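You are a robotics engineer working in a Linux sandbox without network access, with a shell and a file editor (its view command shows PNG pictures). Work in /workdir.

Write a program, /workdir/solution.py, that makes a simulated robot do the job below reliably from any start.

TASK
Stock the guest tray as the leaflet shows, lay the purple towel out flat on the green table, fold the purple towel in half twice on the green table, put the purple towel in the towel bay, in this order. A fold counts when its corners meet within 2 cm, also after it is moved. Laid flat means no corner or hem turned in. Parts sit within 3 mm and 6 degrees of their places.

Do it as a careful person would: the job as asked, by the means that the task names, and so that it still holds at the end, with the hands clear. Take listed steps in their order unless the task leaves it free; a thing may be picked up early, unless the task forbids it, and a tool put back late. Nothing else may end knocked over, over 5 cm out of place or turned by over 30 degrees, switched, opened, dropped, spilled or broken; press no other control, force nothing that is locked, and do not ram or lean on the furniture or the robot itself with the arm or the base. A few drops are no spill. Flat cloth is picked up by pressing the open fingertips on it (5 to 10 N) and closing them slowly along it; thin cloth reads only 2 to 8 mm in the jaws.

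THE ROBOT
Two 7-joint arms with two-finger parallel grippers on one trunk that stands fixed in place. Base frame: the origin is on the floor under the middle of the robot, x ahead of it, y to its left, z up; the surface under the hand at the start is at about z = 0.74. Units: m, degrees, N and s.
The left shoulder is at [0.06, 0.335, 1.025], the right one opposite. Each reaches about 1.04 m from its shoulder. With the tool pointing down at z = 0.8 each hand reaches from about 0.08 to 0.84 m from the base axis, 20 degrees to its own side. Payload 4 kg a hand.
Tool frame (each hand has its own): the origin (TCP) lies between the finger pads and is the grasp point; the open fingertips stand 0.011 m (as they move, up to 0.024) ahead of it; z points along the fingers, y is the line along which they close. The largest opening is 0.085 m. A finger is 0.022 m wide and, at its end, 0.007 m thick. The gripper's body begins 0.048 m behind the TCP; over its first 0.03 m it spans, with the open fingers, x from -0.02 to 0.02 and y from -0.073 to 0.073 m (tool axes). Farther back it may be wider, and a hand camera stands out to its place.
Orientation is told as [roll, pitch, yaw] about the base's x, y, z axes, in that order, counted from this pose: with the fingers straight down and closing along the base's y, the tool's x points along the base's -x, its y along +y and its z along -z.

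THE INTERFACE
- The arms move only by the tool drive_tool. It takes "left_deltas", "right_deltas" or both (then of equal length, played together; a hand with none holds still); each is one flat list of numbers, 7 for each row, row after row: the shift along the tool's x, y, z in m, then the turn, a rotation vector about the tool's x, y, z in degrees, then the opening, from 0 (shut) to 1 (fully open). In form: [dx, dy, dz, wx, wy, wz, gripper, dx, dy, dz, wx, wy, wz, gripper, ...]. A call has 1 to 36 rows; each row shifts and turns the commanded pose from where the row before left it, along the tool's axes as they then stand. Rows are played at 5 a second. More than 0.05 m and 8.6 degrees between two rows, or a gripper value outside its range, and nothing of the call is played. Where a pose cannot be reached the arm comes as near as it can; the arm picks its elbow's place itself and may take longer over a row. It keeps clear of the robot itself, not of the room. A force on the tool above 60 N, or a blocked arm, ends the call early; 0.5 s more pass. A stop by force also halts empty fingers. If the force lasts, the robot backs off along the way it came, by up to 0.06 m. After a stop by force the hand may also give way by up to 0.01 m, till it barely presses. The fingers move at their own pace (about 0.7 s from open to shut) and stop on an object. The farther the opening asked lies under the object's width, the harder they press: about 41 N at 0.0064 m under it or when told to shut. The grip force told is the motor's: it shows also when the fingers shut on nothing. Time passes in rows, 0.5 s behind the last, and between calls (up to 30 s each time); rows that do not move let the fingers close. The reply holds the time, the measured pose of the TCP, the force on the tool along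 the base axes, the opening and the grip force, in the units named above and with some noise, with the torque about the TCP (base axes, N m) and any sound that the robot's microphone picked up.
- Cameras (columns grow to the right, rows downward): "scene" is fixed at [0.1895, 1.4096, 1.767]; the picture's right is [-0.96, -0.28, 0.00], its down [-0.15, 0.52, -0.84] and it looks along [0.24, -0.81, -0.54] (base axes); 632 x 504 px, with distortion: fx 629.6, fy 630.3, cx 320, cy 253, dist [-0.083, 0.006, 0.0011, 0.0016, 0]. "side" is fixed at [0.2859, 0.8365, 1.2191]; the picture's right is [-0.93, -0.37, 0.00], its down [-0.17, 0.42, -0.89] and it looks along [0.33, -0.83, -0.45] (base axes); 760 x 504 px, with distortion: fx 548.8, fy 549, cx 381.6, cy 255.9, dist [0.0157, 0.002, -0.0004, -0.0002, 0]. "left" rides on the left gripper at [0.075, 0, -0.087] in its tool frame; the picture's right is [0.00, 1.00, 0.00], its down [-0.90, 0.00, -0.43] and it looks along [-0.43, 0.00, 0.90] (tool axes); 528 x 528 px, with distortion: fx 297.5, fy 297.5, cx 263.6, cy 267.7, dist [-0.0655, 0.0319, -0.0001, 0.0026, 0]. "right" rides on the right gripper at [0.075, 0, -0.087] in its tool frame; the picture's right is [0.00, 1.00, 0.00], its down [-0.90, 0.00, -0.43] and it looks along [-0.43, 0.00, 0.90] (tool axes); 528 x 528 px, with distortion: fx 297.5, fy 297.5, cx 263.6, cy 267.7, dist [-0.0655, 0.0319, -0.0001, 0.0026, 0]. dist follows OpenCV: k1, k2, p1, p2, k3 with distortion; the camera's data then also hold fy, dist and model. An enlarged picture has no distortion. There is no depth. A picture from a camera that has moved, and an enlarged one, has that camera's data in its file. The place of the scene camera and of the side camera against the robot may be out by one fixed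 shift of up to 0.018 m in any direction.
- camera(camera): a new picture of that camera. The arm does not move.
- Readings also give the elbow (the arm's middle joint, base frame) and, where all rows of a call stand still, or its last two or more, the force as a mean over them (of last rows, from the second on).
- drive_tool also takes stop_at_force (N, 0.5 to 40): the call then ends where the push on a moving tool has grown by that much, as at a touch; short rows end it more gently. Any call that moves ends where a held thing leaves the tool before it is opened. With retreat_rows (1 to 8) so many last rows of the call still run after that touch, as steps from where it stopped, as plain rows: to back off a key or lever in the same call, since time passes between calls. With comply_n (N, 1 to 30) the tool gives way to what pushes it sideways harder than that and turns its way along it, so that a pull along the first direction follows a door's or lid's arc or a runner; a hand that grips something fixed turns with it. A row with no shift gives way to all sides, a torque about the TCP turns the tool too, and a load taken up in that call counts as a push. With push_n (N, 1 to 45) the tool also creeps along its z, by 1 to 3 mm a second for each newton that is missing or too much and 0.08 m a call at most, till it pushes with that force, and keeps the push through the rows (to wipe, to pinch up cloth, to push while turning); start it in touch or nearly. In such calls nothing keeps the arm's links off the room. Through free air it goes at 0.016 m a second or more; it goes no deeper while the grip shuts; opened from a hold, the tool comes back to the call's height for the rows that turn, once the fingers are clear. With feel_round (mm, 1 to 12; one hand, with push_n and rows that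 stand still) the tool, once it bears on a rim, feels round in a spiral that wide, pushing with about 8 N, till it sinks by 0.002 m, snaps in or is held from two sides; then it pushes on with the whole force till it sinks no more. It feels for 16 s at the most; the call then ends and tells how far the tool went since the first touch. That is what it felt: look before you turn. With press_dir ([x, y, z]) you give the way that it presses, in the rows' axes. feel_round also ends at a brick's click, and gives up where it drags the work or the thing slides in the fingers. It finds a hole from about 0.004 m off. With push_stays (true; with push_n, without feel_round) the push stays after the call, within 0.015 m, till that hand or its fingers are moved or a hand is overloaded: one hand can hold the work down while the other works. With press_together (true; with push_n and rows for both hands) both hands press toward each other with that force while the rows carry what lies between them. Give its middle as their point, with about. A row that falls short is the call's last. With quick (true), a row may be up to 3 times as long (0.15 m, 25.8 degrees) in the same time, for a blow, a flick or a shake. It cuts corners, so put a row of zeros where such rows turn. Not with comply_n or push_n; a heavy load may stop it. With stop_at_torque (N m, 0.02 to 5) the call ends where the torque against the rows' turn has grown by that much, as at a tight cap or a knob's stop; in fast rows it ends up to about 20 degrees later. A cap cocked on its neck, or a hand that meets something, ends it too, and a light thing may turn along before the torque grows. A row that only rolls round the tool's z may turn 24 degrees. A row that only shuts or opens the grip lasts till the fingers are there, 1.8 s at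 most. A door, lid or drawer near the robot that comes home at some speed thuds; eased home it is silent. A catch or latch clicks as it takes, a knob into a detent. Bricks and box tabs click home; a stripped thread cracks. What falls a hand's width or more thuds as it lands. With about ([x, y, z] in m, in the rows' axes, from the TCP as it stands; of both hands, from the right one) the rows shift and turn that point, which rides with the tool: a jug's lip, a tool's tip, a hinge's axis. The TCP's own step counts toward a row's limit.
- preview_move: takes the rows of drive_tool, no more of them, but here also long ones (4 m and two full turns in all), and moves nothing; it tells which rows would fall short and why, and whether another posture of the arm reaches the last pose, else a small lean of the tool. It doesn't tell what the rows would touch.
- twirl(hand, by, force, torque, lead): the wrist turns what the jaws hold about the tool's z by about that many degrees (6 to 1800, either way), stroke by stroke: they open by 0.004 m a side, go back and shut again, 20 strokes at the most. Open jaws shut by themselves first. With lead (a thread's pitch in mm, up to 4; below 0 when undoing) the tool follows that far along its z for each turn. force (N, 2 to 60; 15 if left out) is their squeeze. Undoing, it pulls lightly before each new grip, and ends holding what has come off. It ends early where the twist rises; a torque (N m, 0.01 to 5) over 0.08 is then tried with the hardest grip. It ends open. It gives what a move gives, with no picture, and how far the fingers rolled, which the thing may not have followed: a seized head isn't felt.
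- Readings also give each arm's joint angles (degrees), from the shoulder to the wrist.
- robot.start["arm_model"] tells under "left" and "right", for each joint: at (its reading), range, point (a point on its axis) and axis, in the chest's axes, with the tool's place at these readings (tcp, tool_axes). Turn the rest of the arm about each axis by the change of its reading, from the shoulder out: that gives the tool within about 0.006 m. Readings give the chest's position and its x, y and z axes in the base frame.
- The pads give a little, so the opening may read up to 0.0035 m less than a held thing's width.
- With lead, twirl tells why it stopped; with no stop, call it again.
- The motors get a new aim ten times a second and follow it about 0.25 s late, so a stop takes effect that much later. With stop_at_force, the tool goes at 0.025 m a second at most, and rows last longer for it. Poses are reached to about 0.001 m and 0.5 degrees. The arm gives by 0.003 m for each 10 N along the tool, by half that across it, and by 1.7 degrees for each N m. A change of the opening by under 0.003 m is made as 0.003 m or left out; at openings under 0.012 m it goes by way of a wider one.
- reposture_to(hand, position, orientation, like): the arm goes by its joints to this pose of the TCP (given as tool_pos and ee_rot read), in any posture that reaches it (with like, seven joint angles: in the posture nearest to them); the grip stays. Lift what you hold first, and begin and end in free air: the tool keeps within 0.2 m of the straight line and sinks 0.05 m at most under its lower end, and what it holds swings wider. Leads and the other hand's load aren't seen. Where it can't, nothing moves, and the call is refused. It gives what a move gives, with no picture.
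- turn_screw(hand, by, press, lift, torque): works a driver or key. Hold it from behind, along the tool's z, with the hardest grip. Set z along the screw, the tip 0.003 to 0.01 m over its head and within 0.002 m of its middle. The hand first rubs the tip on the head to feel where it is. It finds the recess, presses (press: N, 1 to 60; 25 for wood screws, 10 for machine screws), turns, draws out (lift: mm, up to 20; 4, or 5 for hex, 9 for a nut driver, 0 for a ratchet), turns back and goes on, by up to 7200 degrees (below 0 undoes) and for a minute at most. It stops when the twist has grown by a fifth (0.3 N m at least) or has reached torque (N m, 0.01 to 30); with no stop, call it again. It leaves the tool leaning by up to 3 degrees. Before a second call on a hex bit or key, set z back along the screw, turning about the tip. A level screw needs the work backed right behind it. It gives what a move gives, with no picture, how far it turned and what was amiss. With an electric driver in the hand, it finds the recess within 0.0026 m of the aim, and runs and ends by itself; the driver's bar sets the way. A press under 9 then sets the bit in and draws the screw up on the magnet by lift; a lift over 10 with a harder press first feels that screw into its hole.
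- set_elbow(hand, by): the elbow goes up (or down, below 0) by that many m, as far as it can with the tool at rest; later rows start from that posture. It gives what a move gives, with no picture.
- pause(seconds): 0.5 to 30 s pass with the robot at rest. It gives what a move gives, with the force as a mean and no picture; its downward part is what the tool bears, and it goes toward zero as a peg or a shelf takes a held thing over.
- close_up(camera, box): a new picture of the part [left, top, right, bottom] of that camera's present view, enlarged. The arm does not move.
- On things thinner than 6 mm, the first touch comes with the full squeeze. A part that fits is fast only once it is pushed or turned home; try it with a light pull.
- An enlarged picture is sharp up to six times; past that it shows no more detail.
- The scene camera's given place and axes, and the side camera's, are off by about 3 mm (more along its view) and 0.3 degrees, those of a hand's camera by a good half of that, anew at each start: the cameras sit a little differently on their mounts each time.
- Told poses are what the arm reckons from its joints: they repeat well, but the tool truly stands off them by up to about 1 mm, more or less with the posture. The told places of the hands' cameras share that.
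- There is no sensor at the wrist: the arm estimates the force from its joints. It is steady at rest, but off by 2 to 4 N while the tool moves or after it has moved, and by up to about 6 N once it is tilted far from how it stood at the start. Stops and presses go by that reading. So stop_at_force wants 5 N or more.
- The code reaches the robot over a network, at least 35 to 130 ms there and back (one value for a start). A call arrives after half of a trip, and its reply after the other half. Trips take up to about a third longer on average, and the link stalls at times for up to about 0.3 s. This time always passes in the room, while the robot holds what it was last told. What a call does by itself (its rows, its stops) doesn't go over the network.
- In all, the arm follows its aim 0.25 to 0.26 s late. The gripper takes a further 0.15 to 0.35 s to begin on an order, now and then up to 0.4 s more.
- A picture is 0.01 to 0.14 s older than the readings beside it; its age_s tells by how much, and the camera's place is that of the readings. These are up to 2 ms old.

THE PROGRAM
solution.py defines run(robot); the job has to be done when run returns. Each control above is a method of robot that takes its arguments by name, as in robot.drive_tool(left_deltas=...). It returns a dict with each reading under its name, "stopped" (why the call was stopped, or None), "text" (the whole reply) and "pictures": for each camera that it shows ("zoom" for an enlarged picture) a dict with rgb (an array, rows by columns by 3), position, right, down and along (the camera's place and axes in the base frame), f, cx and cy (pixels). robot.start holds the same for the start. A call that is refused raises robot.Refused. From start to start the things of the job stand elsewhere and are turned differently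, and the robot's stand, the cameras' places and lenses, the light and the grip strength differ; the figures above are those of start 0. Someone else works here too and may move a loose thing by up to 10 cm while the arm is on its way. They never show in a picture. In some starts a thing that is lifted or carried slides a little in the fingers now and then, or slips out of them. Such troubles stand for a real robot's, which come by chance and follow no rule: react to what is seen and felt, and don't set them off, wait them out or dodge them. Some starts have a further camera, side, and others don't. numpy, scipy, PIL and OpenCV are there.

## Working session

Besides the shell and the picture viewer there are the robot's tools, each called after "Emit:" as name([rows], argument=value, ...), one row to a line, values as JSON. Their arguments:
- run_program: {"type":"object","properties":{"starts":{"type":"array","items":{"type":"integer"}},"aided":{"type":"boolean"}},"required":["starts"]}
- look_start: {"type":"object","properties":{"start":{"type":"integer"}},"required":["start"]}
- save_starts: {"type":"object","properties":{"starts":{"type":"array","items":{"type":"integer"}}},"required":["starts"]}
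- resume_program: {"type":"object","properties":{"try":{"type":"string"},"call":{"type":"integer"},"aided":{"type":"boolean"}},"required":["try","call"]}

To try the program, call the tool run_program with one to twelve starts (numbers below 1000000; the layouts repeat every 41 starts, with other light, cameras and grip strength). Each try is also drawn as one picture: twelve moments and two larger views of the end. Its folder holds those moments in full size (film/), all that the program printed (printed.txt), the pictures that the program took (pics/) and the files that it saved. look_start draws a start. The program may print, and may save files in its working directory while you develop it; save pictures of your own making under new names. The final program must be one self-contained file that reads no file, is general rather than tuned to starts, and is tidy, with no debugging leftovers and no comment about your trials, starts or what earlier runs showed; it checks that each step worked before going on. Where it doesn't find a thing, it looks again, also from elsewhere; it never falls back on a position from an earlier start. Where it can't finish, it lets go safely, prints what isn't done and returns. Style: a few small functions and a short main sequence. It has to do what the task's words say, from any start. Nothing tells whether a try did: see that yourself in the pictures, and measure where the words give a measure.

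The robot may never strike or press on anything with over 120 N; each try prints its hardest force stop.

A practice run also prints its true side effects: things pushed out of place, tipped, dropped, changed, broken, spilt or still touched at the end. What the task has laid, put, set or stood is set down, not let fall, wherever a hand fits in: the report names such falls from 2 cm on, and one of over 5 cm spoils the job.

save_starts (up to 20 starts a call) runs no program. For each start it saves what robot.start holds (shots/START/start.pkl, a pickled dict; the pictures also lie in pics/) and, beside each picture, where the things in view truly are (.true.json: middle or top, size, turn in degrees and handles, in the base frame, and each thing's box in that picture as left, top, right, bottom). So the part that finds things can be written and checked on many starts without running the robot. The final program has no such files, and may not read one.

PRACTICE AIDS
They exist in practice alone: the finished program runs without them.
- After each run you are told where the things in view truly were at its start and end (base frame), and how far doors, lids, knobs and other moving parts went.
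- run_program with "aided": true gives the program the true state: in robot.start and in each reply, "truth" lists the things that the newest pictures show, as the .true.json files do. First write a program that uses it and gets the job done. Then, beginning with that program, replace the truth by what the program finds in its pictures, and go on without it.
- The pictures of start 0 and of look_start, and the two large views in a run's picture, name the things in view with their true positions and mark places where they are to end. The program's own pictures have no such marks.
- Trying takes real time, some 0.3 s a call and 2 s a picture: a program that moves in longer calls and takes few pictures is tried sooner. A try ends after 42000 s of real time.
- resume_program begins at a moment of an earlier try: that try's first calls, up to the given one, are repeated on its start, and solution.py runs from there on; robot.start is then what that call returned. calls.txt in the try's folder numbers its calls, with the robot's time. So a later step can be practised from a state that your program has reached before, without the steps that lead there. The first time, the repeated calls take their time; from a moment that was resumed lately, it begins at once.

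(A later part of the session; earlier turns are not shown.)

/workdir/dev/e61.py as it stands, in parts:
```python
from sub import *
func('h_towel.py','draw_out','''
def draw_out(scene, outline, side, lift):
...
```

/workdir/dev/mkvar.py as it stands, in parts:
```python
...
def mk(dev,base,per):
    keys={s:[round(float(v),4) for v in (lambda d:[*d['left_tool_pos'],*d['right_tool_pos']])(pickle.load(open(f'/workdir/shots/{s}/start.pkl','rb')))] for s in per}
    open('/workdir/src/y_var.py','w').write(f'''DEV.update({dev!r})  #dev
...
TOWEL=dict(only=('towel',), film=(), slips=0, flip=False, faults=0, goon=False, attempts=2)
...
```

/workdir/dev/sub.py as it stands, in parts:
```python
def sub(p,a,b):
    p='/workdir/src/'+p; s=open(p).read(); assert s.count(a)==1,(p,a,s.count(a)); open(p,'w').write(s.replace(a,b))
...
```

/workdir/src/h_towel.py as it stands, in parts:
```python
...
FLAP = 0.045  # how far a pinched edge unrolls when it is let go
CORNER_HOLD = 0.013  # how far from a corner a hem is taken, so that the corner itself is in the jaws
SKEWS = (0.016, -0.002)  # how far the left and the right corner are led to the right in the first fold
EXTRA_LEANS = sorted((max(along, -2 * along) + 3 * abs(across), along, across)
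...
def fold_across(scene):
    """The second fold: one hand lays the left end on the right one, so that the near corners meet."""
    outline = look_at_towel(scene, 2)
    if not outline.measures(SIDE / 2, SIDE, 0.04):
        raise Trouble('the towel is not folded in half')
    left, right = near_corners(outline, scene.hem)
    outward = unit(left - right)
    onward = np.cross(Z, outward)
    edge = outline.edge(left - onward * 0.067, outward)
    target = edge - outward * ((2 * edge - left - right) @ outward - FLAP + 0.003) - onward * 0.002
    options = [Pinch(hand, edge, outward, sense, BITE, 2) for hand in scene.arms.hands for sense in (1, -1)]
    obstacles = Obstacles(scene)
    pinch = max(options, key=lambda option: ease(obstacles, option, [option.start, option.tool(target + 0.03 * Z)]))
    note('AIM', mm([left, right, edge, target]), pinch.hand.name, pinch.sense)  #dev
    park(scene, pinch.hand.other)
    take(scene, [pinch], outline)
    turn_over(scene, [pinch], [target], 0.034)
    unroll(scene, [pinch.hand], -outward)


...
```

```bash
cd /workdir/dev; python3 - <<'E'
from sub import *
sub('h_towel.py',"- FLAP + 0.003) - onward * 0.002","- FLAP + 0.006) - onward * 0.004")
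sub('h_towel.py',"SKEWS = (0.016, -0.002)","SKEWS = (0.015, -0.002)")
from mkvar import *
mk(dict(TOWEL, attempts=2), {}, {})
E
cd ..; grep -n "FLAP + 0.00\|^SKEWS" solution.py; cp -r src src_081
```

```text
2179 solution.py
1583:SKEWS = (0.015, -0.002)  # how far the left and the right corner are led to the right in the first fold
1902:    target = edge - outward * ((2 * edge - left - right) @ outward - FLAP + 0.006) - onward * 0.004
```

Emit:
run_program(starts=[657,658,661,662,665,668,671,674,678,681,685,690], aided=true)

```text
start 657: the program ran to its end; ended at 130 s after 64 calls; force stops 0; side effects: none; picture: runs/081_start657/film.png
truly, at the start (base frame, m): guest tray middle [0.641, -0.495, 0.753], turned 103.0 degrees; green rinsing cup middle [0.298, 0.28, 0.781], turned -123.0 degrees; green cup lid middle [0.416, 0.291, 0.761], turned -88.0 degrees; shampoo bottle middle [0.59, 0.182, 0.79], turned -88.0 degrees; body wash bottle middle [0.52, 0.179, 0.79], turned -88.0 degrees; white soap dish middle [0.368, 0.175, 0.756], turned 95.0 degrees; yellow soap bar middle [0.44, 0.192, 0.759], turned -88.0 degrees; toothbrush box middle [0.591, 0.317, 0.827], turned -88.0 degrees; toothbrush box middle [0.593, 0.257, 0.827], turned -88.0 degrees; purple towel middle [0.511, -0.099, 0.754], its own corners [[0.647, 0.015, 0.743], [0.403, 0.078, 0.744], [0.388, -0.213, 0.743], [0.583, -0.277, 0.758]], 63% lying open; green table top [0.67, -0.1, 0.74], turned -90.0 degrees; towel bay top [0.709, -0.48, 0.745], turned 103.0 degrees; grey parts board middle [0.473, 0.238, 0.753], turned -88.0 degrees
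truly, at the end (base frame, m): guest tray middle [0.641, -0.495, 0.753], turned 103.0 degrees; green rinsing cup middle [0.298, 0.28, 0.781], turned -123.0 degrees; green cup lid middle [0.416, 0.291, 0.761], turned -88.0 degrees; shampoo bottle middle [0.59, 0.182, 0.79], turned -88.0 degrees; body wash bottle middle [0.52, 0.179, 0.79], turned -88.0 degrees; white soap dish middle [0.368, 0.175, 0.756], turned 95.0 degrees; yellow soap bar middle [0.44, 0.192, 0.759], turned -88.0 degrees; toothbrush box middle [0.591, 0.317, 0.827], turned -88.0 degrees; toothbrush box middle [0.593, 0.257, 0.827], turned -88.0 degrees; purple towel middle [0.705, -0.476, 0.76], its own corners [[0.642, -0.562, 0.759], [0.642, -0.558, 0.766], [0.648, -0.565, 0.748], [0.651, -0.575, 0.754]], 26% lying open; green table top [0.67, -0.1, 0.74], turned -90.0 degrees; towel bay top [0.709, -0.48, 0.745], turned 103.0 degrees; grey parts board middle [0.473, 0.238, 0.753], turned -88.0 degrees

start 658: the program ran to its end; ended at 128 s after 64 calls; force stops 0; side effects: none; picture: runs/081_start658/film.png
truly, at the start (base frame, m): guest tray middle [0.523, -0.495, 0.753], turned -97.0 degrees; green rinsing cup middle [0.317, 0.295, 0.784], turned -155.0 degrees; green cup lid middle [0.405, 0.251, 0.761], turned -93.0 degrees; shampoo bottle middle [0.569, 0.128, 0.79], turned -93.0 degrees; body wash bottle middle [0.499, 0.132, 0.79], turned -93.0 degrees; white soap dish middle [0.34, 0.154, 0.756], turned -93.0 degrees; yellow soap bar middle [0.42, 0.15, 0.759], turned -93.0 degrees; toothbrush box middle [0.58, 0.263, 0.827], turned -93.0 degrees; toothbrush box middle [0.578, 0.203, 0.827], turned -93.0 degrees; purple towel middle [0.531,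 -0.154, 0.754], its own corners [[0.681, -0.061, 0.743], [0.449, 0.036, 0.744], [0.393, -0.25, 0.743], [0.577, -0.341, 0.758]], 63% lying open; green table top [0.67, -0.15, 0.74], turned -90.0 degrees; towel bay top [0.453, -0.487, 0.745], turned -97.0 degrees; grey parts board middle [0.457, 0.194, 0.753], turned -93.0 degrees
truly, at the end (base frame, m): guest tray middle [0.523, -0.495, 0.753], turned -97.0 degrees; green rinsing cup middle [0.317, 0.295, 0.784], turned -155.0 degrees; green cup lid middle [0.405, 0.251, 0.761], turned -93.0 degrees; shampoo bottle middle [0.569, 0.128, 0.79], turned -93.0 degrees; body wash bottle middle [0.499, 0.132, 0.79], turned -93.0 degrees; white soap dish middle [0.34, 0.154, 0.756], turned -93.0 degrees; yellow soap bar middle [0.42, 0.15, 0.759], turned -93.0 degrees; toothbrush box middle [0.58, 0.263, 0.827], turned -93.0 degrees; toothbrush box middle [0.578, 0.203, 0.827], turned -93.0 degrees; purple towel middle [0.38, -0.199, 0.753], its own corners [[0.299, -0.282, 0.748], [0.299, -0.268, 0.76], [0.304, -0.27, 0.743], [0.297, -0.264, 0.748]], 27% lying open; green table top [0.67, -0.15, 0.74], turned -90.0 degrees; towel bay top [0.453, -0.487, 0.745], turned -97.0 degrees; grey parts board middle [0.457, 0.194, 0.753], turned -93.0 degrees
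Trouble: the right hand fell short
Trouble: the left hand fell short
Stopped (too many attempts). Not done: put the towel in the bay

start 661: the program ran to its end; ended at 130 s after 64 calls; force stops 0; side effects: none; picture: runs/081_start661/film.png
truly, at the start (base frame, m): guest tray middle [0.642, -0.515, 0.753], turned 14.0 degrees; green rinsing cup middle [0.568, 0.348, 0.784], turned -94.0 degrees; green cup lid middle [0.478, 0.355, 0.761], turned -94.0 degrees; shampoo bottle middle [0.639, 0.227, 0.79], turned -94.0 degrees; body wash bottle middle [0.569, 0.233, 0.79], turned -94.0 degrees; white soap dish middle [0.376, 0.197, 0.755], turned 112.0 degrees; yellow soap bar middle [0.491, 0.253, 0.759], turned -94.0 degrees; toothbrush box middle [0.654, 0.362, 0.827], turned -94.0 degrees; toothbrush box middle [0.65, 0.302, 0.827], turned -94.0 degrees; purple towel middle [0.581, -0.08, 0.754], its own corners [[0.712, 0.039, 0.743], [0.466, 0.093, 0.744], [0.463, -0.199, 0.743], [0.659, -0.255, 0.758]], 63% lying open; green table top [0.72, -0.05, 0.74], turned -90.0 degrees; towel bay top [0.659, -0.583, 0.745], turned 14.0 degrees; grey parts board middle [0.529, 0.296, 0.753], turned -94.0 degrees
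truly, at the end (base frame, m): guest tray middle [0.642, -0.515, 0.753], turned 14.0 degrees; green rinsing cup middle [0.568, 0.348, 0.784], turned -94.0 degrees; green cup lid middle [0.478, 0.355, 0.761], turned -94.0 degrees; shampoo bottle middle [0.639, 0.227, 0.79], turned -94.0 degrees; body wash bottle middle [0.569, 0.233, 0.79], turned -94.0 degrees; white soap dish middle [0.376, 0.197, 0.755], turned 112.0 degrees; yellow soap bar middle [0.491, 0.253, 0.759], turned -94.0 degrees; toothbrush box middle [0.654, 0.362, 0.827], turned -94.0 degrees; toothbrush box middle [0.65, 0.302, 0.827], turned -94.0 degrees; purple towel middle [0.656, -0.581, 0.758], its own corners [[0.593, -0.67, 0.759], [0.593, -0.665, 0.765], [0.599, -0.669, 0.748], [0.6, -0.676, 0.754]], 27% lying open; green table top [0.72, -0.05, 0.74], turned -90.0 degrees; towel bay top [0.659, -0.583, 0.745], turned 14.0 degrees; grey parts board middle [0.529, 0.296, 0.753], turned -94.0 degrees

start 662: the program ran to its end; ended at 150 s after 73 calls; force stops 0; side effects: none; picture: runs/081_start662/film.png
truly, at the start (base frame, m): guest tray middle [0.564, -0.446, 0.753], turned -89.0 degrees; green rinsing cup middle [0.519, 0.276, 0.784], turned -92.0 degrees; green cup lid middle [0.429, 0.279, 0.761], turned -92.0 degrees; shampoo bottle middle [0.595, 0.158, 0.79], turned -92.0 degrees; body wash bottle middle [0.525, 0.161, 0.79], turned -92.0 degrees; white soap dish middle [0.325, 0.218, 0.755], turned 37.0 degrees; yellow soap bar middle [0.445, 0.179, 0.759], turned -92.0 degrees; toothbrush box middle [0.605, 0.293, 0.827], turned -92.0 degrees; toothbrush box middle [0.603, 0.233, 0.827], turned -92.0 degrees; purple towel middle [0.503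, -0.072, 0.754], its own corners [[0.658, 0.013, 0.743], [0.428, 0.121, 0.746], [0.36, -0.159, 0.743], [0.538, -0.26, 0.758]], 63% lying open; green table top [0.67, -0.1, 0.74], turned -90.0 degrees; towel bay top [0.494, -0.447, 0.745], turned -89.0 degrees; grey parts board middle [0.482, 0.222, 0.753], turned -92.0 degrees; leaflet middle [0.818, -0.088, 0.873], turned -87.0 degrees
truly, at the end (base frame, m): guest tray middle [0.564, -0.446, 0.753], turned -89.0 degrees; green rinsing cup middle [0.519, 0.276, 0.784], turned -92.0 degrees; green cup lid middle [0.429, 0.279, 0.761], turned -92.0 degrees; shampoo bottle middle [0.595, 0.158, 0.79], turned -92.0 degrees; body wash bottle middle [0.525, 0.161, 0.79], turned -92.0 degrees; white soap dish middle [0.325, 0.218, 0.755], turned 37.0 degrees; yellow soap bar middle [0.445, 0.179, 0.759], turned -92.0 degrees; toothbrush box middle [0.605, 0.293, 0.827], turned -92.0 degrees; toothbrush box middle [0.603, 0.233, 0.827], turned -92.0 degrees; purple towel middle [0.494, -0.453, 0.757], its own corners [[0.411, -0.523, 0.759], [0.412, -0.513, 0.767], [0.411, -0.519, 0.748], [0.409, -0.525, 0.753]], 27% lying open; green table top [0.67, -0.1, 0.74], turned -90.0 degrees; towel bay top [0.494, -0.447, 0.745], turned -89.0 degrees; grey parts board middle [0.482, 0.222, 0.753], turned -92.0 degrees

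start 665: the program ran to its end; ended at 165 s after 73 calls; force stops 0; side effects: none; picture: runs/081_start665/film.png
truly, at the start (base frame, m): guest tray middle [0.661, -0.552, 0.753], turned -48.0 degrees; green rinsing cup middle [0.602, 0.295, 0.784], turned -87.0 degrees; green cup lid middle [0.424, 0.295, 0.761], turned 144.0 degrees; shampoo bottle middle [0.688, 0.185, 0.79], turned -87.0 degrees; body wash bottle middle [0.618, 0.181, 0.79], turned -87.0 degrees; white soap dish middle [0.412, 0.186, 0.755], turned 143.0 degrees; yellow soap bar middle [0.538, 0.191, 0.759], turned -87.0 degrees; toothbrush box middle [0.685, 0.32, 0.827], turned -87.0 degrees; toothbrush box middle [0.689, 0.26, 0.827], turned -87.0 degrees; purple towel middle [0.599, -0.118, 0.754], its own corners [[0.756, -0.036, 0.743], [0.533, 0.079, 0.744], [0.454, -0.202, 0.743], [0.629, -0.307, 0.758]], 63% lying open; green table top [0.77, -0.1, 0.74], turned -90.0 degrees; towel bay top [0.609, -0.599, 0.745], turned -48.0 degrees
truly, at the end (base frame, m): guest tray middle [0.661, -0.552, 0.753], turned -48.0 degrees; green rinsing cup middle [0.602, 0.295, 0.784], turned -87.0 degrees; green cup lid middle [0.424, 0.295, 0.761], turned 144.0 degrees; shampoo bottle middle [0.688, 0.185, 0.79], turned -87.0 degrees; body wash bottle middle [0.618, 0.181, 0.79], turned -87.0 degrees; white soap dish middle [0.412, 0.186, 0.755], turned 143.0 degrees; yellow soap bar middle [0.538, 0.191, 0.759], turned -87.0 degrees; toothbrush box middle [0.685, 0.32, 0.827], turned -87.0 degrees; toothbrush box middle [0.689, 0.26, 0.827], turned -87.0 degrees; purple towel middle [0.611, -0.606, 0.759], its own corners [[0.618, -0.714, 0.757], [0.603, -0.713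, 0.765], [0.605, -0.711, 0.748], [0.611, -0.713, 0.754]], 27% lying open; green table top [0.77, -0.1, 0.74], turned -90.0 degrees; towel bay top [0.609, -0.599, 0.745], turned -48.0 degrees; grey parts board middle [0.57, 0.238, 0.753], turned -87.0 degrees

start 668: the program ran to its end; ended at 170 s after 73 calls; force stops 0; side effects: none; picture: runs/081_start668/film.png
truly, at the start (base frame, m): guest tray middle [0.674, -0.571, 0.753], turned -46.0 degrees; green rinsing cup middle [0.428, 0.313, 0.784], turned 43.0 degrees; green cup lid middle [0.509, 0.303, 0.761], turned -99.0 degrees; shampoo bottle middle [0.658, 0.163, 0.79], turned -99.0 degrees; body wash bottle middle [0.589, 0.174, 0.79], turned -99.0 degrees; white soap dish middle [0.434, 0.214, 0.756], turned -99.0 degrees; yellow soap bar middle [0.513, 0.201, 0.759], turned -99.0 degrees; toothbrush box middle [0.685, 0.295, 0.827], turned -99.0 degrees; toothbrush box middle [0.675, 0.236, 0.827], turned -99.0 degrees; purple towel middle [0.6, -0.079, 0.754], its own corners [[0.735, 0.035, 0.743], [0.492, 0.099, 0.744], [0.477, -0.192, 0.743], [0.671, -0.257, 0.758]], 62% lying open; green table top [0.77, -0.1, 0.74], turned -90.0 degrees; towel bay top [0.624, -0.619, 0.745], turned -46.0 degrees; grey parts board middle [0.554, 0.24, 0.753], turned -99.0 degrees
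truly, at the end (base frame, m): guest tray middle [0.674, -0.571, 0.753], turned -46.0 degrees; green rinsing cup middle [0.428, 0.313, 0.784], turned 43.0 degrees; green cup lid middle [0.509, 0.303, 0.761], turned -99.0 degrees; shampoo bottle middle [0.658, 0.163, 0.79], turned -99.0 degrees; body wash bottle middle [0.589, 0.174, 0.79], turned -99.0 degrees; white soap dish middle [0.434, 0.214, 0.756], turned -99.0 degrees; yellow soap bar middle [0.513, 0.201, 0.759], turned -99.0 degrees; toothbrush box middle [0.685, 0.295, 0.827], turned -99.0 degrees; toothbrush box middle [0.675, 0.236, 0.827], turned -99.0 degrees; purple towel middle [0.624, -0.622, 0.759], its own corners [[0.607, -0.727, 0.758], [0.614, -0.731, 0.765], [0.612, -0.727, 0.748], [0.612, -0.728, 0.754]], 26% lying open; green table top [0.77, -0.1, 0.74], turned -90.0 degrees; towel bay top [0.624, -0.619, 0.745], turned -46.0 degrees; grey parts board middle [0.554, 0.24, 0.753], turned -99.0 degrees
truly, parts that move: brown carton back bottom flap turns from 90 (shut) to 0 (open) degrees: 0 at the start, 0 to 0 on the way, 0 at the end; brown carton front bottom flap turns from 90 (shut) to 0 (open) degrees: 0 at the start, 0 to 0 on the way, 0 at the end; brown carton right bottom flap turns from 90 (shut) to 0 (open) degrees: -0 at the start, -0 to -0 on the way, -0 at the end; brown carton left bottom flap turns from 90 (shut) to 0 (open) degrees: 0 at the start, 0 to 0 on the way, 0 at the end

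start 671: the program ran to its end; ended at 156 s after 73 calls; force stops 0; side effects: none; picture: runs/081_start671/film.png
truly, at the start (base frame, m): guest tray middle [0.744, -0.578, 0.753], turned 39.0 degrees; green rinsing cup middle [0.608, 0.287, 0.784], turned -90.0 degrees; green cup lid middle [0.518, 0.288, 0.761], turned -90.0 degrees; shampoo bottle middle [0.687, 0.171, 0.79], turned -90.0 degrees; body wash bottle middle [0.617, 0.172, 0.79], turned -90.0 degrees; white soap dish middle [0.407, 0.177, 0.754], turned 158.0 degrees; yellow soap bar middle [0.432, 0.306, 0.759], turned -104.0 degrees; toothbrush box middle [0.693, 0.306, 0.827], turned -90.0 degrees; toothbrush box middle [0.692, 0.246, 0.827], turned -90.0 degrees; purple towel middle [0.582, -0.121, 0.754], its own corners [[0.709, 0.002, 0.743], [0.462, 0.048, 0.744], [0.468, -0.244, 0.743], [0.666, -0.294, 0.758]], 62% lying open; green table top [0.77, -0.1, 0.74], turned -90.0 degrees; towel bay top [0.788, -0.633, 0.745], turned 39.0 degrees; grey parts board middle [0.572, 0.232, 0.753], turned -90.0 degrees
truly, at the end (base frame, m): guest tray middle [0.744, -0.578, 0.753], turned 39.0 degrees; green rinsing cup middle [0.608, 0.287, 0.784], turned -90.0 degrees; green cup lid middle [0.518, 0.288, 0.761], turned -90.0 degrees; shampoo bottle middle [0.687, 0.171, 0.79], turned -90.0 degrees; body wash bottle middle [0.617, 0.172, 0.79], turned -90.0 degrees; white soap dish middle [0.407, 0.177, 0.754], turned 158.0 degrees; yellow soap bar middle [0.432, 0.306, 0.759], turned -104.0 degrees; toothbrush box middle [0.693, 0.306, 0.827], turned -90.0 degrees; toothbrush box middle [0.692, 0.246, 0.827], turned -90.0 degrees; purple towel middle [0.784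, -0.635, 0.759], its own corners [[0.781, -0.743, 0.757], [0.772, -0.742, 0.764], [0.777, -0.741, 0.748], [0.772, -0.739, 0.754]], 27% lying open; green table top [0.77, -0.1, 0.74], turned -90.0 degrees; towel bay top [0.788, -0.633, 0.745], turned 39.0 degrees; grey parts board middle [0.572, 0.232, 0.753], turned -90.0 degrees

start 674: the program ran to its end; ended at 151 s after 73 calls; force stops 0; side effects: none; picture: runs/081_start674/film.png
truly, at the start (base frame, m): guest tray middle [0.662, -0.374, 0.753], turned -19.0 degrees; green rinsing cup middle [0.62, 0.43, 0.784], turned -95.0 degrees; green cup lid middle [0.53, 0.438, 0.761], turned -95.0 degrees; shampoo bottle middle [0.689, 0.308, 0.79], turned -95.0 degrees; body wash bottle middle [0.464, 0.324, 0.79], turned 55.0 degrees; white soap dish middle [0.449, 0.475, 0.756], turned 178.0 degrees; yellow soap bar middle [0.541, 0.336, 0.759], turned -95.0 degrees; toothbrush box middle [0.706, 0.442, 0.827], turned -95.0 degrees; toothbrush box middle [0.701, 0.382, 0.827], turned -95.0 degrees; purple towel middle [0.591, 0.07, 0.754], its own corners [[0.755, 0.137, 0.743], [0.543, 0.272, 0.744], [0.439, -0.001, 0.743], [0.605, -0.121, 0.758]], 63% lying open; green table top [0.77, 0.05, 0.74], turned -90.0 degrees; towel bay top [0.64, -0.44, 0.745], turned -19.0 degrees; grey parts board middle [0.58, 0.378, 0.753], turned -95.0 degrees
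truly, at the end (base frame, m): guest tray middle [0.662, -0.374, 0.753], turned -19.0 degrees; green rinsing cup middle [0.62, 0.43, 0.784], turned -95.0 degrees; green cup lid middle [0.53, 0.438, 0.761], turned -95.0 degrees; shampoo bottle middle [0.689, 0.308, 0.79], turned -95.0 degrees; body wash bottle middle [0.464, 0.324, 0.79], turned 55.0 degrees; white soap dish middle [0.449, 0.475, 0.756], turned 178.0 degrees; yellow soap bar middle [0.541, 0.336, 0.759], turned -95.0 degrees; toothbrush box middle [0.706, 0.442, 0.827], turned -95.0 degrees; toothbrush box middle [0.701, 0.382, 0.827], turned -95.0 degrees; purple towel middle [0.638, -0.437, 0.759], its own corners [[0.538, -0.476, 0.759], [0.543, -0.474, 0.769], [0.54, -0.478, 0.748], [0.538, -0.483, 0.754]], 26% lying open; green table top [0.77, 0.05, 0.74], turned -90.0 degrees; towel bay top [0.64, -0.44, 0.745], turned -19.0 degrees; grey parts board middle [0.58, 0.378, 0.753], turned -95.0 degrees
truly, parts that move: brown carton right bottom flap turns from 90 (shut) to 0 (open) degrees: -0 at the start, -0 to -0 on the way, -0 at the end; brown carton back bottom flap turns from 90 (shut) to 0 (open) degrees: 0 at the start, 0 to 0 on the way, 0 at the end; brown carton front bottom flap turns from 90 (shut) to 0 (open) degrees: 0 at the start, 0 to 0 on the way, 0 at the end; brown carton left bottom flap turns from 90 (shut) to 0 (open) degrees: 0 at the start, 0 to 0 on the way, 0 at the end

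start 678: the program ran to its end; ended at 156 s after 73 calls; force stops 0; side effects: none; picture: runs/081_start678/film.png
truly, at the start (base frame, m): guest tray middle [0.551, -0.539, 0.753], turned -63.0 degrees; green rinsing cup middle [0.513, 0.298, 0.784], turned -95.0 degrees; green cup lid middle [0.424, 0.306, 0.761], turned -95.0 degrees; shampoo bottle middle [0.359, 0.235, 0.79], turned 139.0 degrees; body wash bottle middle [0.513, 0.183, 0.79], turned -95.0 degrees; white soap dish middle [0.337, 0.149, 0.755], turned -58.0 degrees; yellow soap bar middle [0.435, 0.205, 0.759], turned -95.0 degrees; toothbrush box middle [0.6, 0.31, 0.827], turned -95.0 degrees; toothbrush box middle [0.594, 0.251, 0.827], turned -95.0 degrees; purple towel middle [0.511, -0.099, 0.754], its own corners [[0.647, 0.015, 0.743], [0.403, 0.078, 0.744], [0.388, -0.213, 0.743], [0.583, -0.277, 0.758]], 63% lying open; green table top [0.67, -0.1, 0.74], turned -90.0 degrees; towel bay top [0.489, -0.571, 0.745], turned -63.0 degrees; grey parts board middle [0.474, 0.247, 0.753], turned -95.0 degrees; leaflet middle [0.837, -0.031, 0.873], turned -101.0 degrees
truly, at the end (base frame, m): guest tray middle [0.551, -0.539, 0.753], turned -63.0 degrees; green rinsing cup middle [0.513, 0.298, 0.784], turned -95.0 degrees; green cup lid middle [0.424, 0.306, 0.761], turned -95.0 degrees; shampoo bottle middle [0.359, 0.235, 0.79], turned 139.0 degrees; body wash bottle middle [0.513, 0.183, 0.79], turned -95.0 degrees; white soap dish middle [0.337, 0.149, 0.755], turned -58.0 degrees; yellow soap bar middle [0.435, 0.205, 0.759], turned -95.0 degrees; toothbrush box middle [0.6, 0.31, 0.827], turned -95.0 degrees; toothbrush box middle [0.594, 0.251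, 0.827], turned -95.0 degrees; purple towel middle [0.483, -0.574, 0.759], its own corners [[0.463, -0.684, 0.758], [0.462, -0.675, 0.769], [0.46, -0.675, 0.748], [0.465, -0.68, 0.753]], 27% lying open; green table top [0.67, -0.1, 0.74], turned -90.0 degrees; towel bay top [0.489, -0.571, 0.745], turned -63.0 degrees; grey parts board middle [0.474, 0.247, 0.753], turned -95.0 degrees
truly, parts that move: brown carton back bottom flap turns from 90 (shut) to 0 (open) degrees: 0 at the start, 0 to 0 on the way, 0 at the end; brown carton right bottom flap turns from 90 (shut) to 0 (open) degrees: -0 at the start, -0 to -0 on the way, -0 at the end; brown carton front bottom flap turns from 90 (shut) to 0 (open) degrees: 0 at the start, 0 to 0 on the way, 0 at the end; brown carton left bottom flap turns from 90 (shut) to 0 (open) degrees: 0 at the start, 0 to 0 on the way, 0 at the end

start 681: the program ran to its end; ended at 164 s after 73 calls; force stops 0; side effects: none; picture: runs/081_start681/film.png
truly, at the start (base frame, m): guest tray middle [0.48, -0.555, 0.753], turned -26.0 degrees; green rinsing cup middle [0.492, 0.217, 0.784], turned -94.0 degrees; green cup lid middle [0.402, 0.223, 0.761], turned -94.0 degrees; shampoo bottle middle [0.564, 0.096, 0.79], turned -94.0 degrees; body wash bottle middle [0.494, 0.101, 0.79], turned -94.0 degrees; white soap dish middle [0.322, 0.13, 0.756], turned -51.0 degrees; yellow soap bar middle [0.324, 0.252, 0.759], turned -53.0 degrees; toothbrush box middle [0.578, 0.231, 0.827], turned -94.0 degrees; toothbrush box middle [0.574, 0.171, 0.827], turned -94.0 degrees; purple towel middle [0.532, -0.126, 0.754], its own corners [[0.665, -0.009, 0.743], [0.42, 0.049, 0.744], [0.412, -0.242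, 0.743], [0.607, -0.302, 0.758]], 62% lying open; green table top [0.67, -0.15, 0.74], turned -90.0 degrees; towel bay top [0.45, -0.618, 0.745], turned -26.0 degrees; grey parts board middle [0.453, 0.165, 0.753], turned -94.0 degrees
truly, at the end (base frame, m): guest tray middle [0.48, -0.555, 0.753], turned -26.0 degrees; green rinsing cup middle [0.492, 0.217, 0.784], turned -94.0 degrees; green cup lid middle [0.402, 0.223, 0.761], turned -94.0 degrees; shampoo bottle middle [0.564, 0.096, 0.79], turned -94.0 degrees; body wash bottle middle [0.494, 0.101, 0.79], turned -94.0 degrees; white soap dish middle [0.322, 0.13, 0.756], turned -51.0 degrees; yellow soap bar middle [0.324, 0.252, 0.759], turned -53.0 degrees; toothbrush box middle [0.578, 0.231, 0.827], turned -94.0 degrees; toothbrush box middle [0.574, 0.171, 0.827], turned -94.0 degrees; purple towel middle [0.445, -0.612, 0.759], its own corners [[0.343, -0.662, 0.756], [0.353, -0.66, 0.767], [0.346, -0.652, 0.748], [0.346, -0.649, 0.754]], 26% lying open; green table top [0.67, -0.15, 0.74], turned -90.0 degrees; towel bay top [0.45, -0.618, 0.745], turned -26.0 degrees; grey parts board middle [0.453, 0.165, 0.753], turned -94.0 degrees

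start 685: the program ran to its end; ended at 179 s after 82 calls; force stops 0; side effects: none; picture: runs/081_start685/film.png
truly, at the start (base frame, m): guest tray middle [0.461, -0.354, 0.753], turned 20.0 degrees; green rinsing cup middle [0.482, 0.431, 0.784], turned -80.0 degrees; green cup lid middle [0.394, 0.416, 0.761], turned -80.0 degrees; shampoo bottle middle [0.58, 0.331, 0.79], turned -80.0 degrees; body wash bottle middle [0.511, 0.32, 0.79], turned -80.0 degrees; white soap dish middle [0.308, 0.445, 0.756], turned -72.0 degrees; yellow soap bar middle [0.43, 0.321, 0.759], turned -80.0 degrees; toothbrush box middle [0.563, 0.465, 0.827], turned -80.0 degrees; toothbrush box middle [0.573, 0.406, 0.827], turned -80.0 degrees; purple towel middle [0.486, 0.05, 0.754], its own corners [[0.629, 0.153, 0.743], [0.392, 0.235, 0.744], [0.355, -0.055, 0.743], [0.544, -0.133, 0.758]], 63% lying open; green table top [0.67, 0.05, 0.74], turned -90.0 degrees; towel bay top [0.485, -0.42, 0.745], turned 20.0 degrees; grey parts board middle [0.457, 0.371, 0.753], turned -80.0 degrees; leaflet middle [0.807, -0.01, 0.873], turned -106.0 degrees
truly, at the end (base frame, m): guest tray middle [0.461, -0.354, 0.753], turned 20.0 degrees; green rinsing cup middle [0.482, 0.431, 0.784], turned -80.0 degrees; green cup lid middle [0.394, 0.416, 0.761], turned -80.0 degrees; shampoo bottle middle [0.58, 0.331, 0.79], turned -80.0 degrees; body wash bottle middle [0.511, 0.32, 0.79], turned -80.0 degrees; white soap dish middle [0.308, 0.445, 0.756], turned -72.0 degrees; yellow soap bar middle [0.43, 0.321, 0.759], turned -80.0 degrees; toothbrush box middle [0.563, 0.465, 0.827], turned -80.0 degrees; toothbrush box middle [0.573, 0.406, 0.827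], turned -80.0 degrees; purple towel middle [0.483, -0.427, 0.758], its own corners [[0.439, -0.528, 0.758], [0.442, -0.526, 0.765], [0.436, -0.521, 0.748], [0.45, -0.528, 0.752]], 28% lying open; green table top [0.67, 0.05, 0.74], turned -90.0 degrees; towel bay top [0.485, -0.42, 0.745], turned 20.0 degrees; grey parts board middle [0.457, 0.371, 0.753], turned -80.0 degrees

start 690: the program ran to its end; ended at 156 s after 73 calls; force stops 0; side effects: none; picture: runs/081_start690/film.png
truly, at the start (base frame, m): guest tray middle [0.713, -0.472, 0.753], turned -21.0 degrees; green rinsing cup middle [0.619, 0.408, 0.784], turned -95.0 degrees; green cup lid middle [0.529, 0.415, 0.761], turned -95.0 degrees; shampoo bottle middle [0.401, 0.25, 0.783], turned 98.0 degrees; body wash bottle middle [0.62, 0.292, 0.79], turned -95.0 degrees; white soap dish middle [0.414, 0.333, 0.754], turned -19.0 degrees; yellow soap bar middle [0.447, 0.429, 0.759], turned 78.0 degrees; toothbrush box middle [0.705, 0.421, 0.827], turned -95.0 degrees; toothbrush box middle [0.701, 0.361, 0.827], turned -95.0 degrees; purple towel middle [0.55, 0.012, 0.754], its own corners [[0.671, 0.14, 0.743], [0.423, 0.176, 0.744], [0.441, -0.116, 0.743], [0.641, -0.157, 0.758]], 62% lying open; green table top [0.77, 0.0, 0.74], turned -90.0 degrees; towel bay top [0.688, -0.538, 0.745], turned -21.0 degrees; grey parts board middle [0.58, 0.356, 0.753], turned -95.0 degrees
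truly, at the end (base frame, m): guest tray middle [0.713, -0.472, 0.753], turned -21.0 degrees; green rinsing cup middle [0.619, 0.408, 0.784], turned -95.0 degrees; green cup lid middle [0.529, 0.415, 0.761], turned -95.0 degrees; shampoo bottle middle [0.401, 0.25, 0.783], turned 98.0 degrees; body wash bottle middle [0.62, 0.292, 0.79], turned -95.0 degrees; white soap dish middle [0.414, 0.333, 0.754], turned -19.0 degrees; yellow soap bar middle [0.447, 0.429, 0.759], turned 78.0 degrees; toothbrush box middle [0.705, 0.421, 0.827], turned -95.0 degrees; toothbrush box middle [0.701, 0.361, 0.827], turned -95.0 degrees; purple towel middle [0.681, -0.533, 0.76], its own corners [[0.589, -0.586, 0.758], [0.596, -0.59, 0.765], [0.586, -0.581, 0.748], [0.59, -0.591, 0.752]], 27% lying open; green table top [0.77, 0.0, 0.74], turned -90.0 degrees; towel bay top [0.688, -0.538, 0.745], turned -21.0 degrees; grey parts board middle [0.58, 0.356, 0.753], turned -95.0 degrees
truly, parts that move: brown carton back bottom flap turns from 90 (shut) to 0 (open) degrees: 0 at the start, 0 to 0 on the way, 0 at the end; brown carton front bottom flap turns from 90 (shut) to 0 (open) degrees: 0 at the start, 0 to 0 on the way, 0 at the end; brown carton back wall turns from 90 (shut) to 0 (open) degrees: 178 at the start, 178 to 178 on the way, 178 at the end; brown carton left bottom flap turns from 90 (shut) to 0 (open) degrees: 0 at the start, 0 to 0 on the way, 0 at the end
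```

```bash
cd /workdir/dev; python3 tx.py 081; cat ../runs/081_start658/log.txt | cut -c1-400 | tail -40; tail -12 ../runs/081_start658/calls.txt | cut -c1-300
```

```text
081_657 d1 T0 l1  AB,DC   0, 11  -3,  2 | aim  -4, 11 | ABD   9, -2   2, -3   3,  3 zB 22 [ 7  9] | bay   5, -4   4, -8   0, 10 zB 21 [15 19] 
081_658 d2 T2 l1  AB,DC  -4,  7   5, -6 | aim   2,  7 | ABD   5, 12   5, -2   7, -6 zB 20 [18 18] 
081_661 d1 T0 l1  AB,DC  -1, 11   0, -1 | aim  -2, 11 | ABD   5,  2   1, -3   2, -1 zB 21 [ 6  6] | bay   6, -1   5, -6   1,  7 zB 20 [ 9 13] 
081_662 d2 T0 l1  AB,DC   0, 10   2, -5 | aim  -4,  3 | ABD   1,  7   0, -5   4, -4 zB 21 [12 12] | bay   0,  4  -1, -6   2,  6 zB 22 [10 12] 
081_665 d2 T0 r1  AB,DC  -3, 16  -1, -8 | aim  -2,  1 | ABD  -1,  2  -2,  1   1, -7 zB 24 [ 9  9] | bay  -7, 11   3,  0  -3,  6 zB 20 [14 14] 
081_668 d2 T0 r1  AB,DC  -1, 15  -1, -5 | aim  -4,  5 | ABD   2,  1  -4,  8   1, -5 zB 25 [ 9 13] | bay   3, -4   2,  4   1,  1 zB 20 [ 8  8] 
081_671 d2 T0 r1  AB,DC   0, 15   3,-11 | aim  -1,  6 | ABD   3,  2   2,  3   4,-10 zB 20 [12 13] | bay  -2,  4   4, -3   2, -5 zB 19 [ 9  9] 
081_674 d2 T0 l1  AB,DC  -2, 11   0, -7 | aim  -4,  4 | ABD   3, -1  -3, -5   3, -6 zB 25 [ 7  7] | bay   2, -1  -2, -5   1,  5 zB 24 [ 6 10] 
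081_678 d2 T0 l1  AB,DC   3, 12  -1, -5 | aim  -7,  4 | ABD   2,  4  -4, -1   1, -5 zB 23 [ 9  9] | bay   2,  9  -2,  1  -2,  7 zB 24 [ 9  9] 
081_681 d2 T0 r1  AB,DC   1, 11   0, -5 | aim  -5, 10 | ABD   1, 12  -7,  8   3, -6 zB 23 [18 18] | bay  -1, 10 -10,  5   1, -3 zB 22 [13 13] 
081_685 d3 T0 r1  AB,DC   3, 14  -6,  2 | aim  -7, 13 | ABD   1,  9  -4, 13  -5,  3 zB 23 [13 13] | bay   0,  8  -4,  7 -10, 12 zB 20 [15 15] 
081_690 d2 T0 l1  AB,DC   2, 12  -3, -5 | aim -10,  3 | ABD   0,  2 -11,  2   1, -5 zB 22 [11 13] | bay  -4,  4 -12,  5  -7,  8 zB 20 [13 13] 
[21 44 156]    true [[604, 23, 743], [318, 29, 769], [347, -262, 754], [588, -288, 743]] 0.82 0.777
[22 48 173] TOWEL let go 
[22 48 173]    true [[604, 23, 743], [299, 47, 743], [313, -261, 743], [588, -288, 743]] 0.92 0.777
[28 52 181] TOWEL look [[605, 21], [300, 47], [312, -263], [587, -288]] [305 309 275 309] 0.0881
[28 52 181]    true [[604, 23, 743], [299, 47, 743], [313, -261, 743], [588, -288, 743]] 0.92 0.777
[28 52 181] flat spot 0.0359 [ 456. -112.  740.] yaw 0.0 tilt 0.0
[31 60 219] TOWEL pinched [('left', 0.0065, 'G16.3', [-2.5, 1.4, 6.4], array([0.3438, 0.0287, 0.7665]), np.float64(0.0453), [55.9, 37.9, 9.6, 116.2, -6.2, 23.2, 45.1]), ('right', 0.0046, 'G36.9', [-2.9, -0.4, 7.4], array([ 0.3547, -0.2431,  0.7669]), np.float64(0.0464), [17.4, 31.6, -0.7, 137.3, 18.7, 6.5, 56.0])]
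[31 60 219]    true [[604, 23, 743], [344, 44, 744], [355, -260, 750], [588, -288, 743]] 0.84 0.776
[33 70 308] TOWEL laid 
[33 70 308]    true [[619, 48, 743], [347, 43, 751], [347, -267, 759], [619, -268, 744]] 0.92 0.775
[34 74 331] TOWEL let go 
[34 74 331]    true [[619, 48, 743], [305, 45, 743], [301, -267, 743], [619, -268, 744]] 1.0 0.749
[37 76 335] TOWEL look [[620, 46], [307, 44], [302, -269], [618, -269]] [312 312 316 315] 0.0979
[37 76 335]    true [[619, 48, 743], [305, 45, 743], [301, -267, 743], [619, -268, 744]] 1.0 0.749
[39 79 340] shown 303 1.0
[41 84 382] TOWEL pinched [('left', 0.0049, 'G36.5', [-1.3, -0.7, 7.1], array([0.5764, 0.0312, 0.7675]), np.float64(0.0464), [34.1, 58.1, 11.7, 65.5, -13.7, 62.0, 70.1]), ('right', 0.0042, 'G36.7', [2.5, -2.6, 6.1], array([ 0.5756, -0.2558,  0.7667]), np.float64(0.044), [2.6, 50.3, -8.8, 84.7, 7.7, 50.0, 76.3])]
[41 84 382]    true [[576, 45, 746], [305, 46, 743], [304, -270, 743], [575, -267, 749]] 0.93 0.767
[42 88 414] TRUTH moved thumb nut [0.343, -0.39, 0.358] -90.0 0
[42 88 414] TOWEL turned 
[42 88 414]    true [[352, 31, 760], [305, 46, 743], [304, -270, 743], [344, -265, 766]] 0.52 0.782
[43 92 436] TOWEL let go 
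[43 92 436]    true [[309, 40, 763], [305, 47, 746], [304, -270, 743], [299, -264, 758]] 0.52 0.763
[49 95 445] TOWEL look [[461, 43], [307, 45], [297, -267], [454, -281]] [154 312 157 324] 0.0483
[49 95 445]    true [[309, 40, 763], [305, 47, 746], [304, -270, 743], [299, -264, 758]] 0.52 0.763
[49 95 445] AIM [[307, 47, 740], [300, -270, 740], [374, 44, 740], [372, -232, 740]] left 1
[52 101 453] shown 378 0.92
[54 106 491] TOWEL pinched [('left', 0.0076, 'G21.4', [0.7, 4.4, 5.9], array([0.3735, 0.0018, 0.7697]), np.float64(0.0463), [53.5, 40.0, 18.3, 112.9, -43.9, 28.9, 0.1])]
[54 106 491]    true [[310, 23, 774], [330, 38, 743], [304, -269, 743], [299, -263, 758]] 0.47 0.777
[55 110 527] TOWEL turned 
[55 110 527]    true [[301, -247, 804], [314, -201, 769], [304, -270, 743], [298, -264, 756]] 0.26 0.811
[56 114 546] TOWEL let go 
[56 114 546]    true [[299, -282, 748], [299, -268, 760], [304, -270, 743], [297, -264, 748]] 0.27 0.78
[57 118 552] stopped: the right hand fell short ['right hand out of reach, approached as far as the arm can: row 12 (row 12: the arm would meet the other arm; short by 0.011 m and 2.0 degrees)']
[57 118 552] Trouble: Trouble('the right hand fell short')
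[59 120 555] stopped: the left hand fell short ['left hand out of reach, approached as far as the arm can: row 1 (row 1: the arm would meet the other arm; short by 0.017 m and 0.0 degrees)']
[60 121 556] stopped: the left hand fell short ['left hand out of reach, approached as far as the arm can: row 1 (row 1: the arm would meet the other arm; short by 0.017 m and 7.0 degrees)']
[60 121 556] Trouble: Trouble('the left hand fell short')
[62 123 559] stopped: the left hand fell short ['left hand out of reach, approached as far as the arm can: row 1 (row 1: the arm would meet the other arm; short by 0.017 m and 0.0 degrees)']
[63 124 561] stopped: the left hand fell short ['left hand out of reach, approached as far as the arm can: row 2 (row 2: the arm would meet the other arm; short by 0.024 m and 5.0 degrees)']
[64 128 565] end
53 102.2 s drive_tool
54 106.0 s drive_tool
55 110.0 s drive_tool
56 113.9 s drive_tool
57 118.1 s drive_tool
58 119.3 s drive_tool
59 120.0 s drive_tool
60 121.3 s drive_tool
61 122.1 s drive_tool
62 122.8 s drive_tool
63 124.3 s drive_tool
64 127.6 s drive_tool
```

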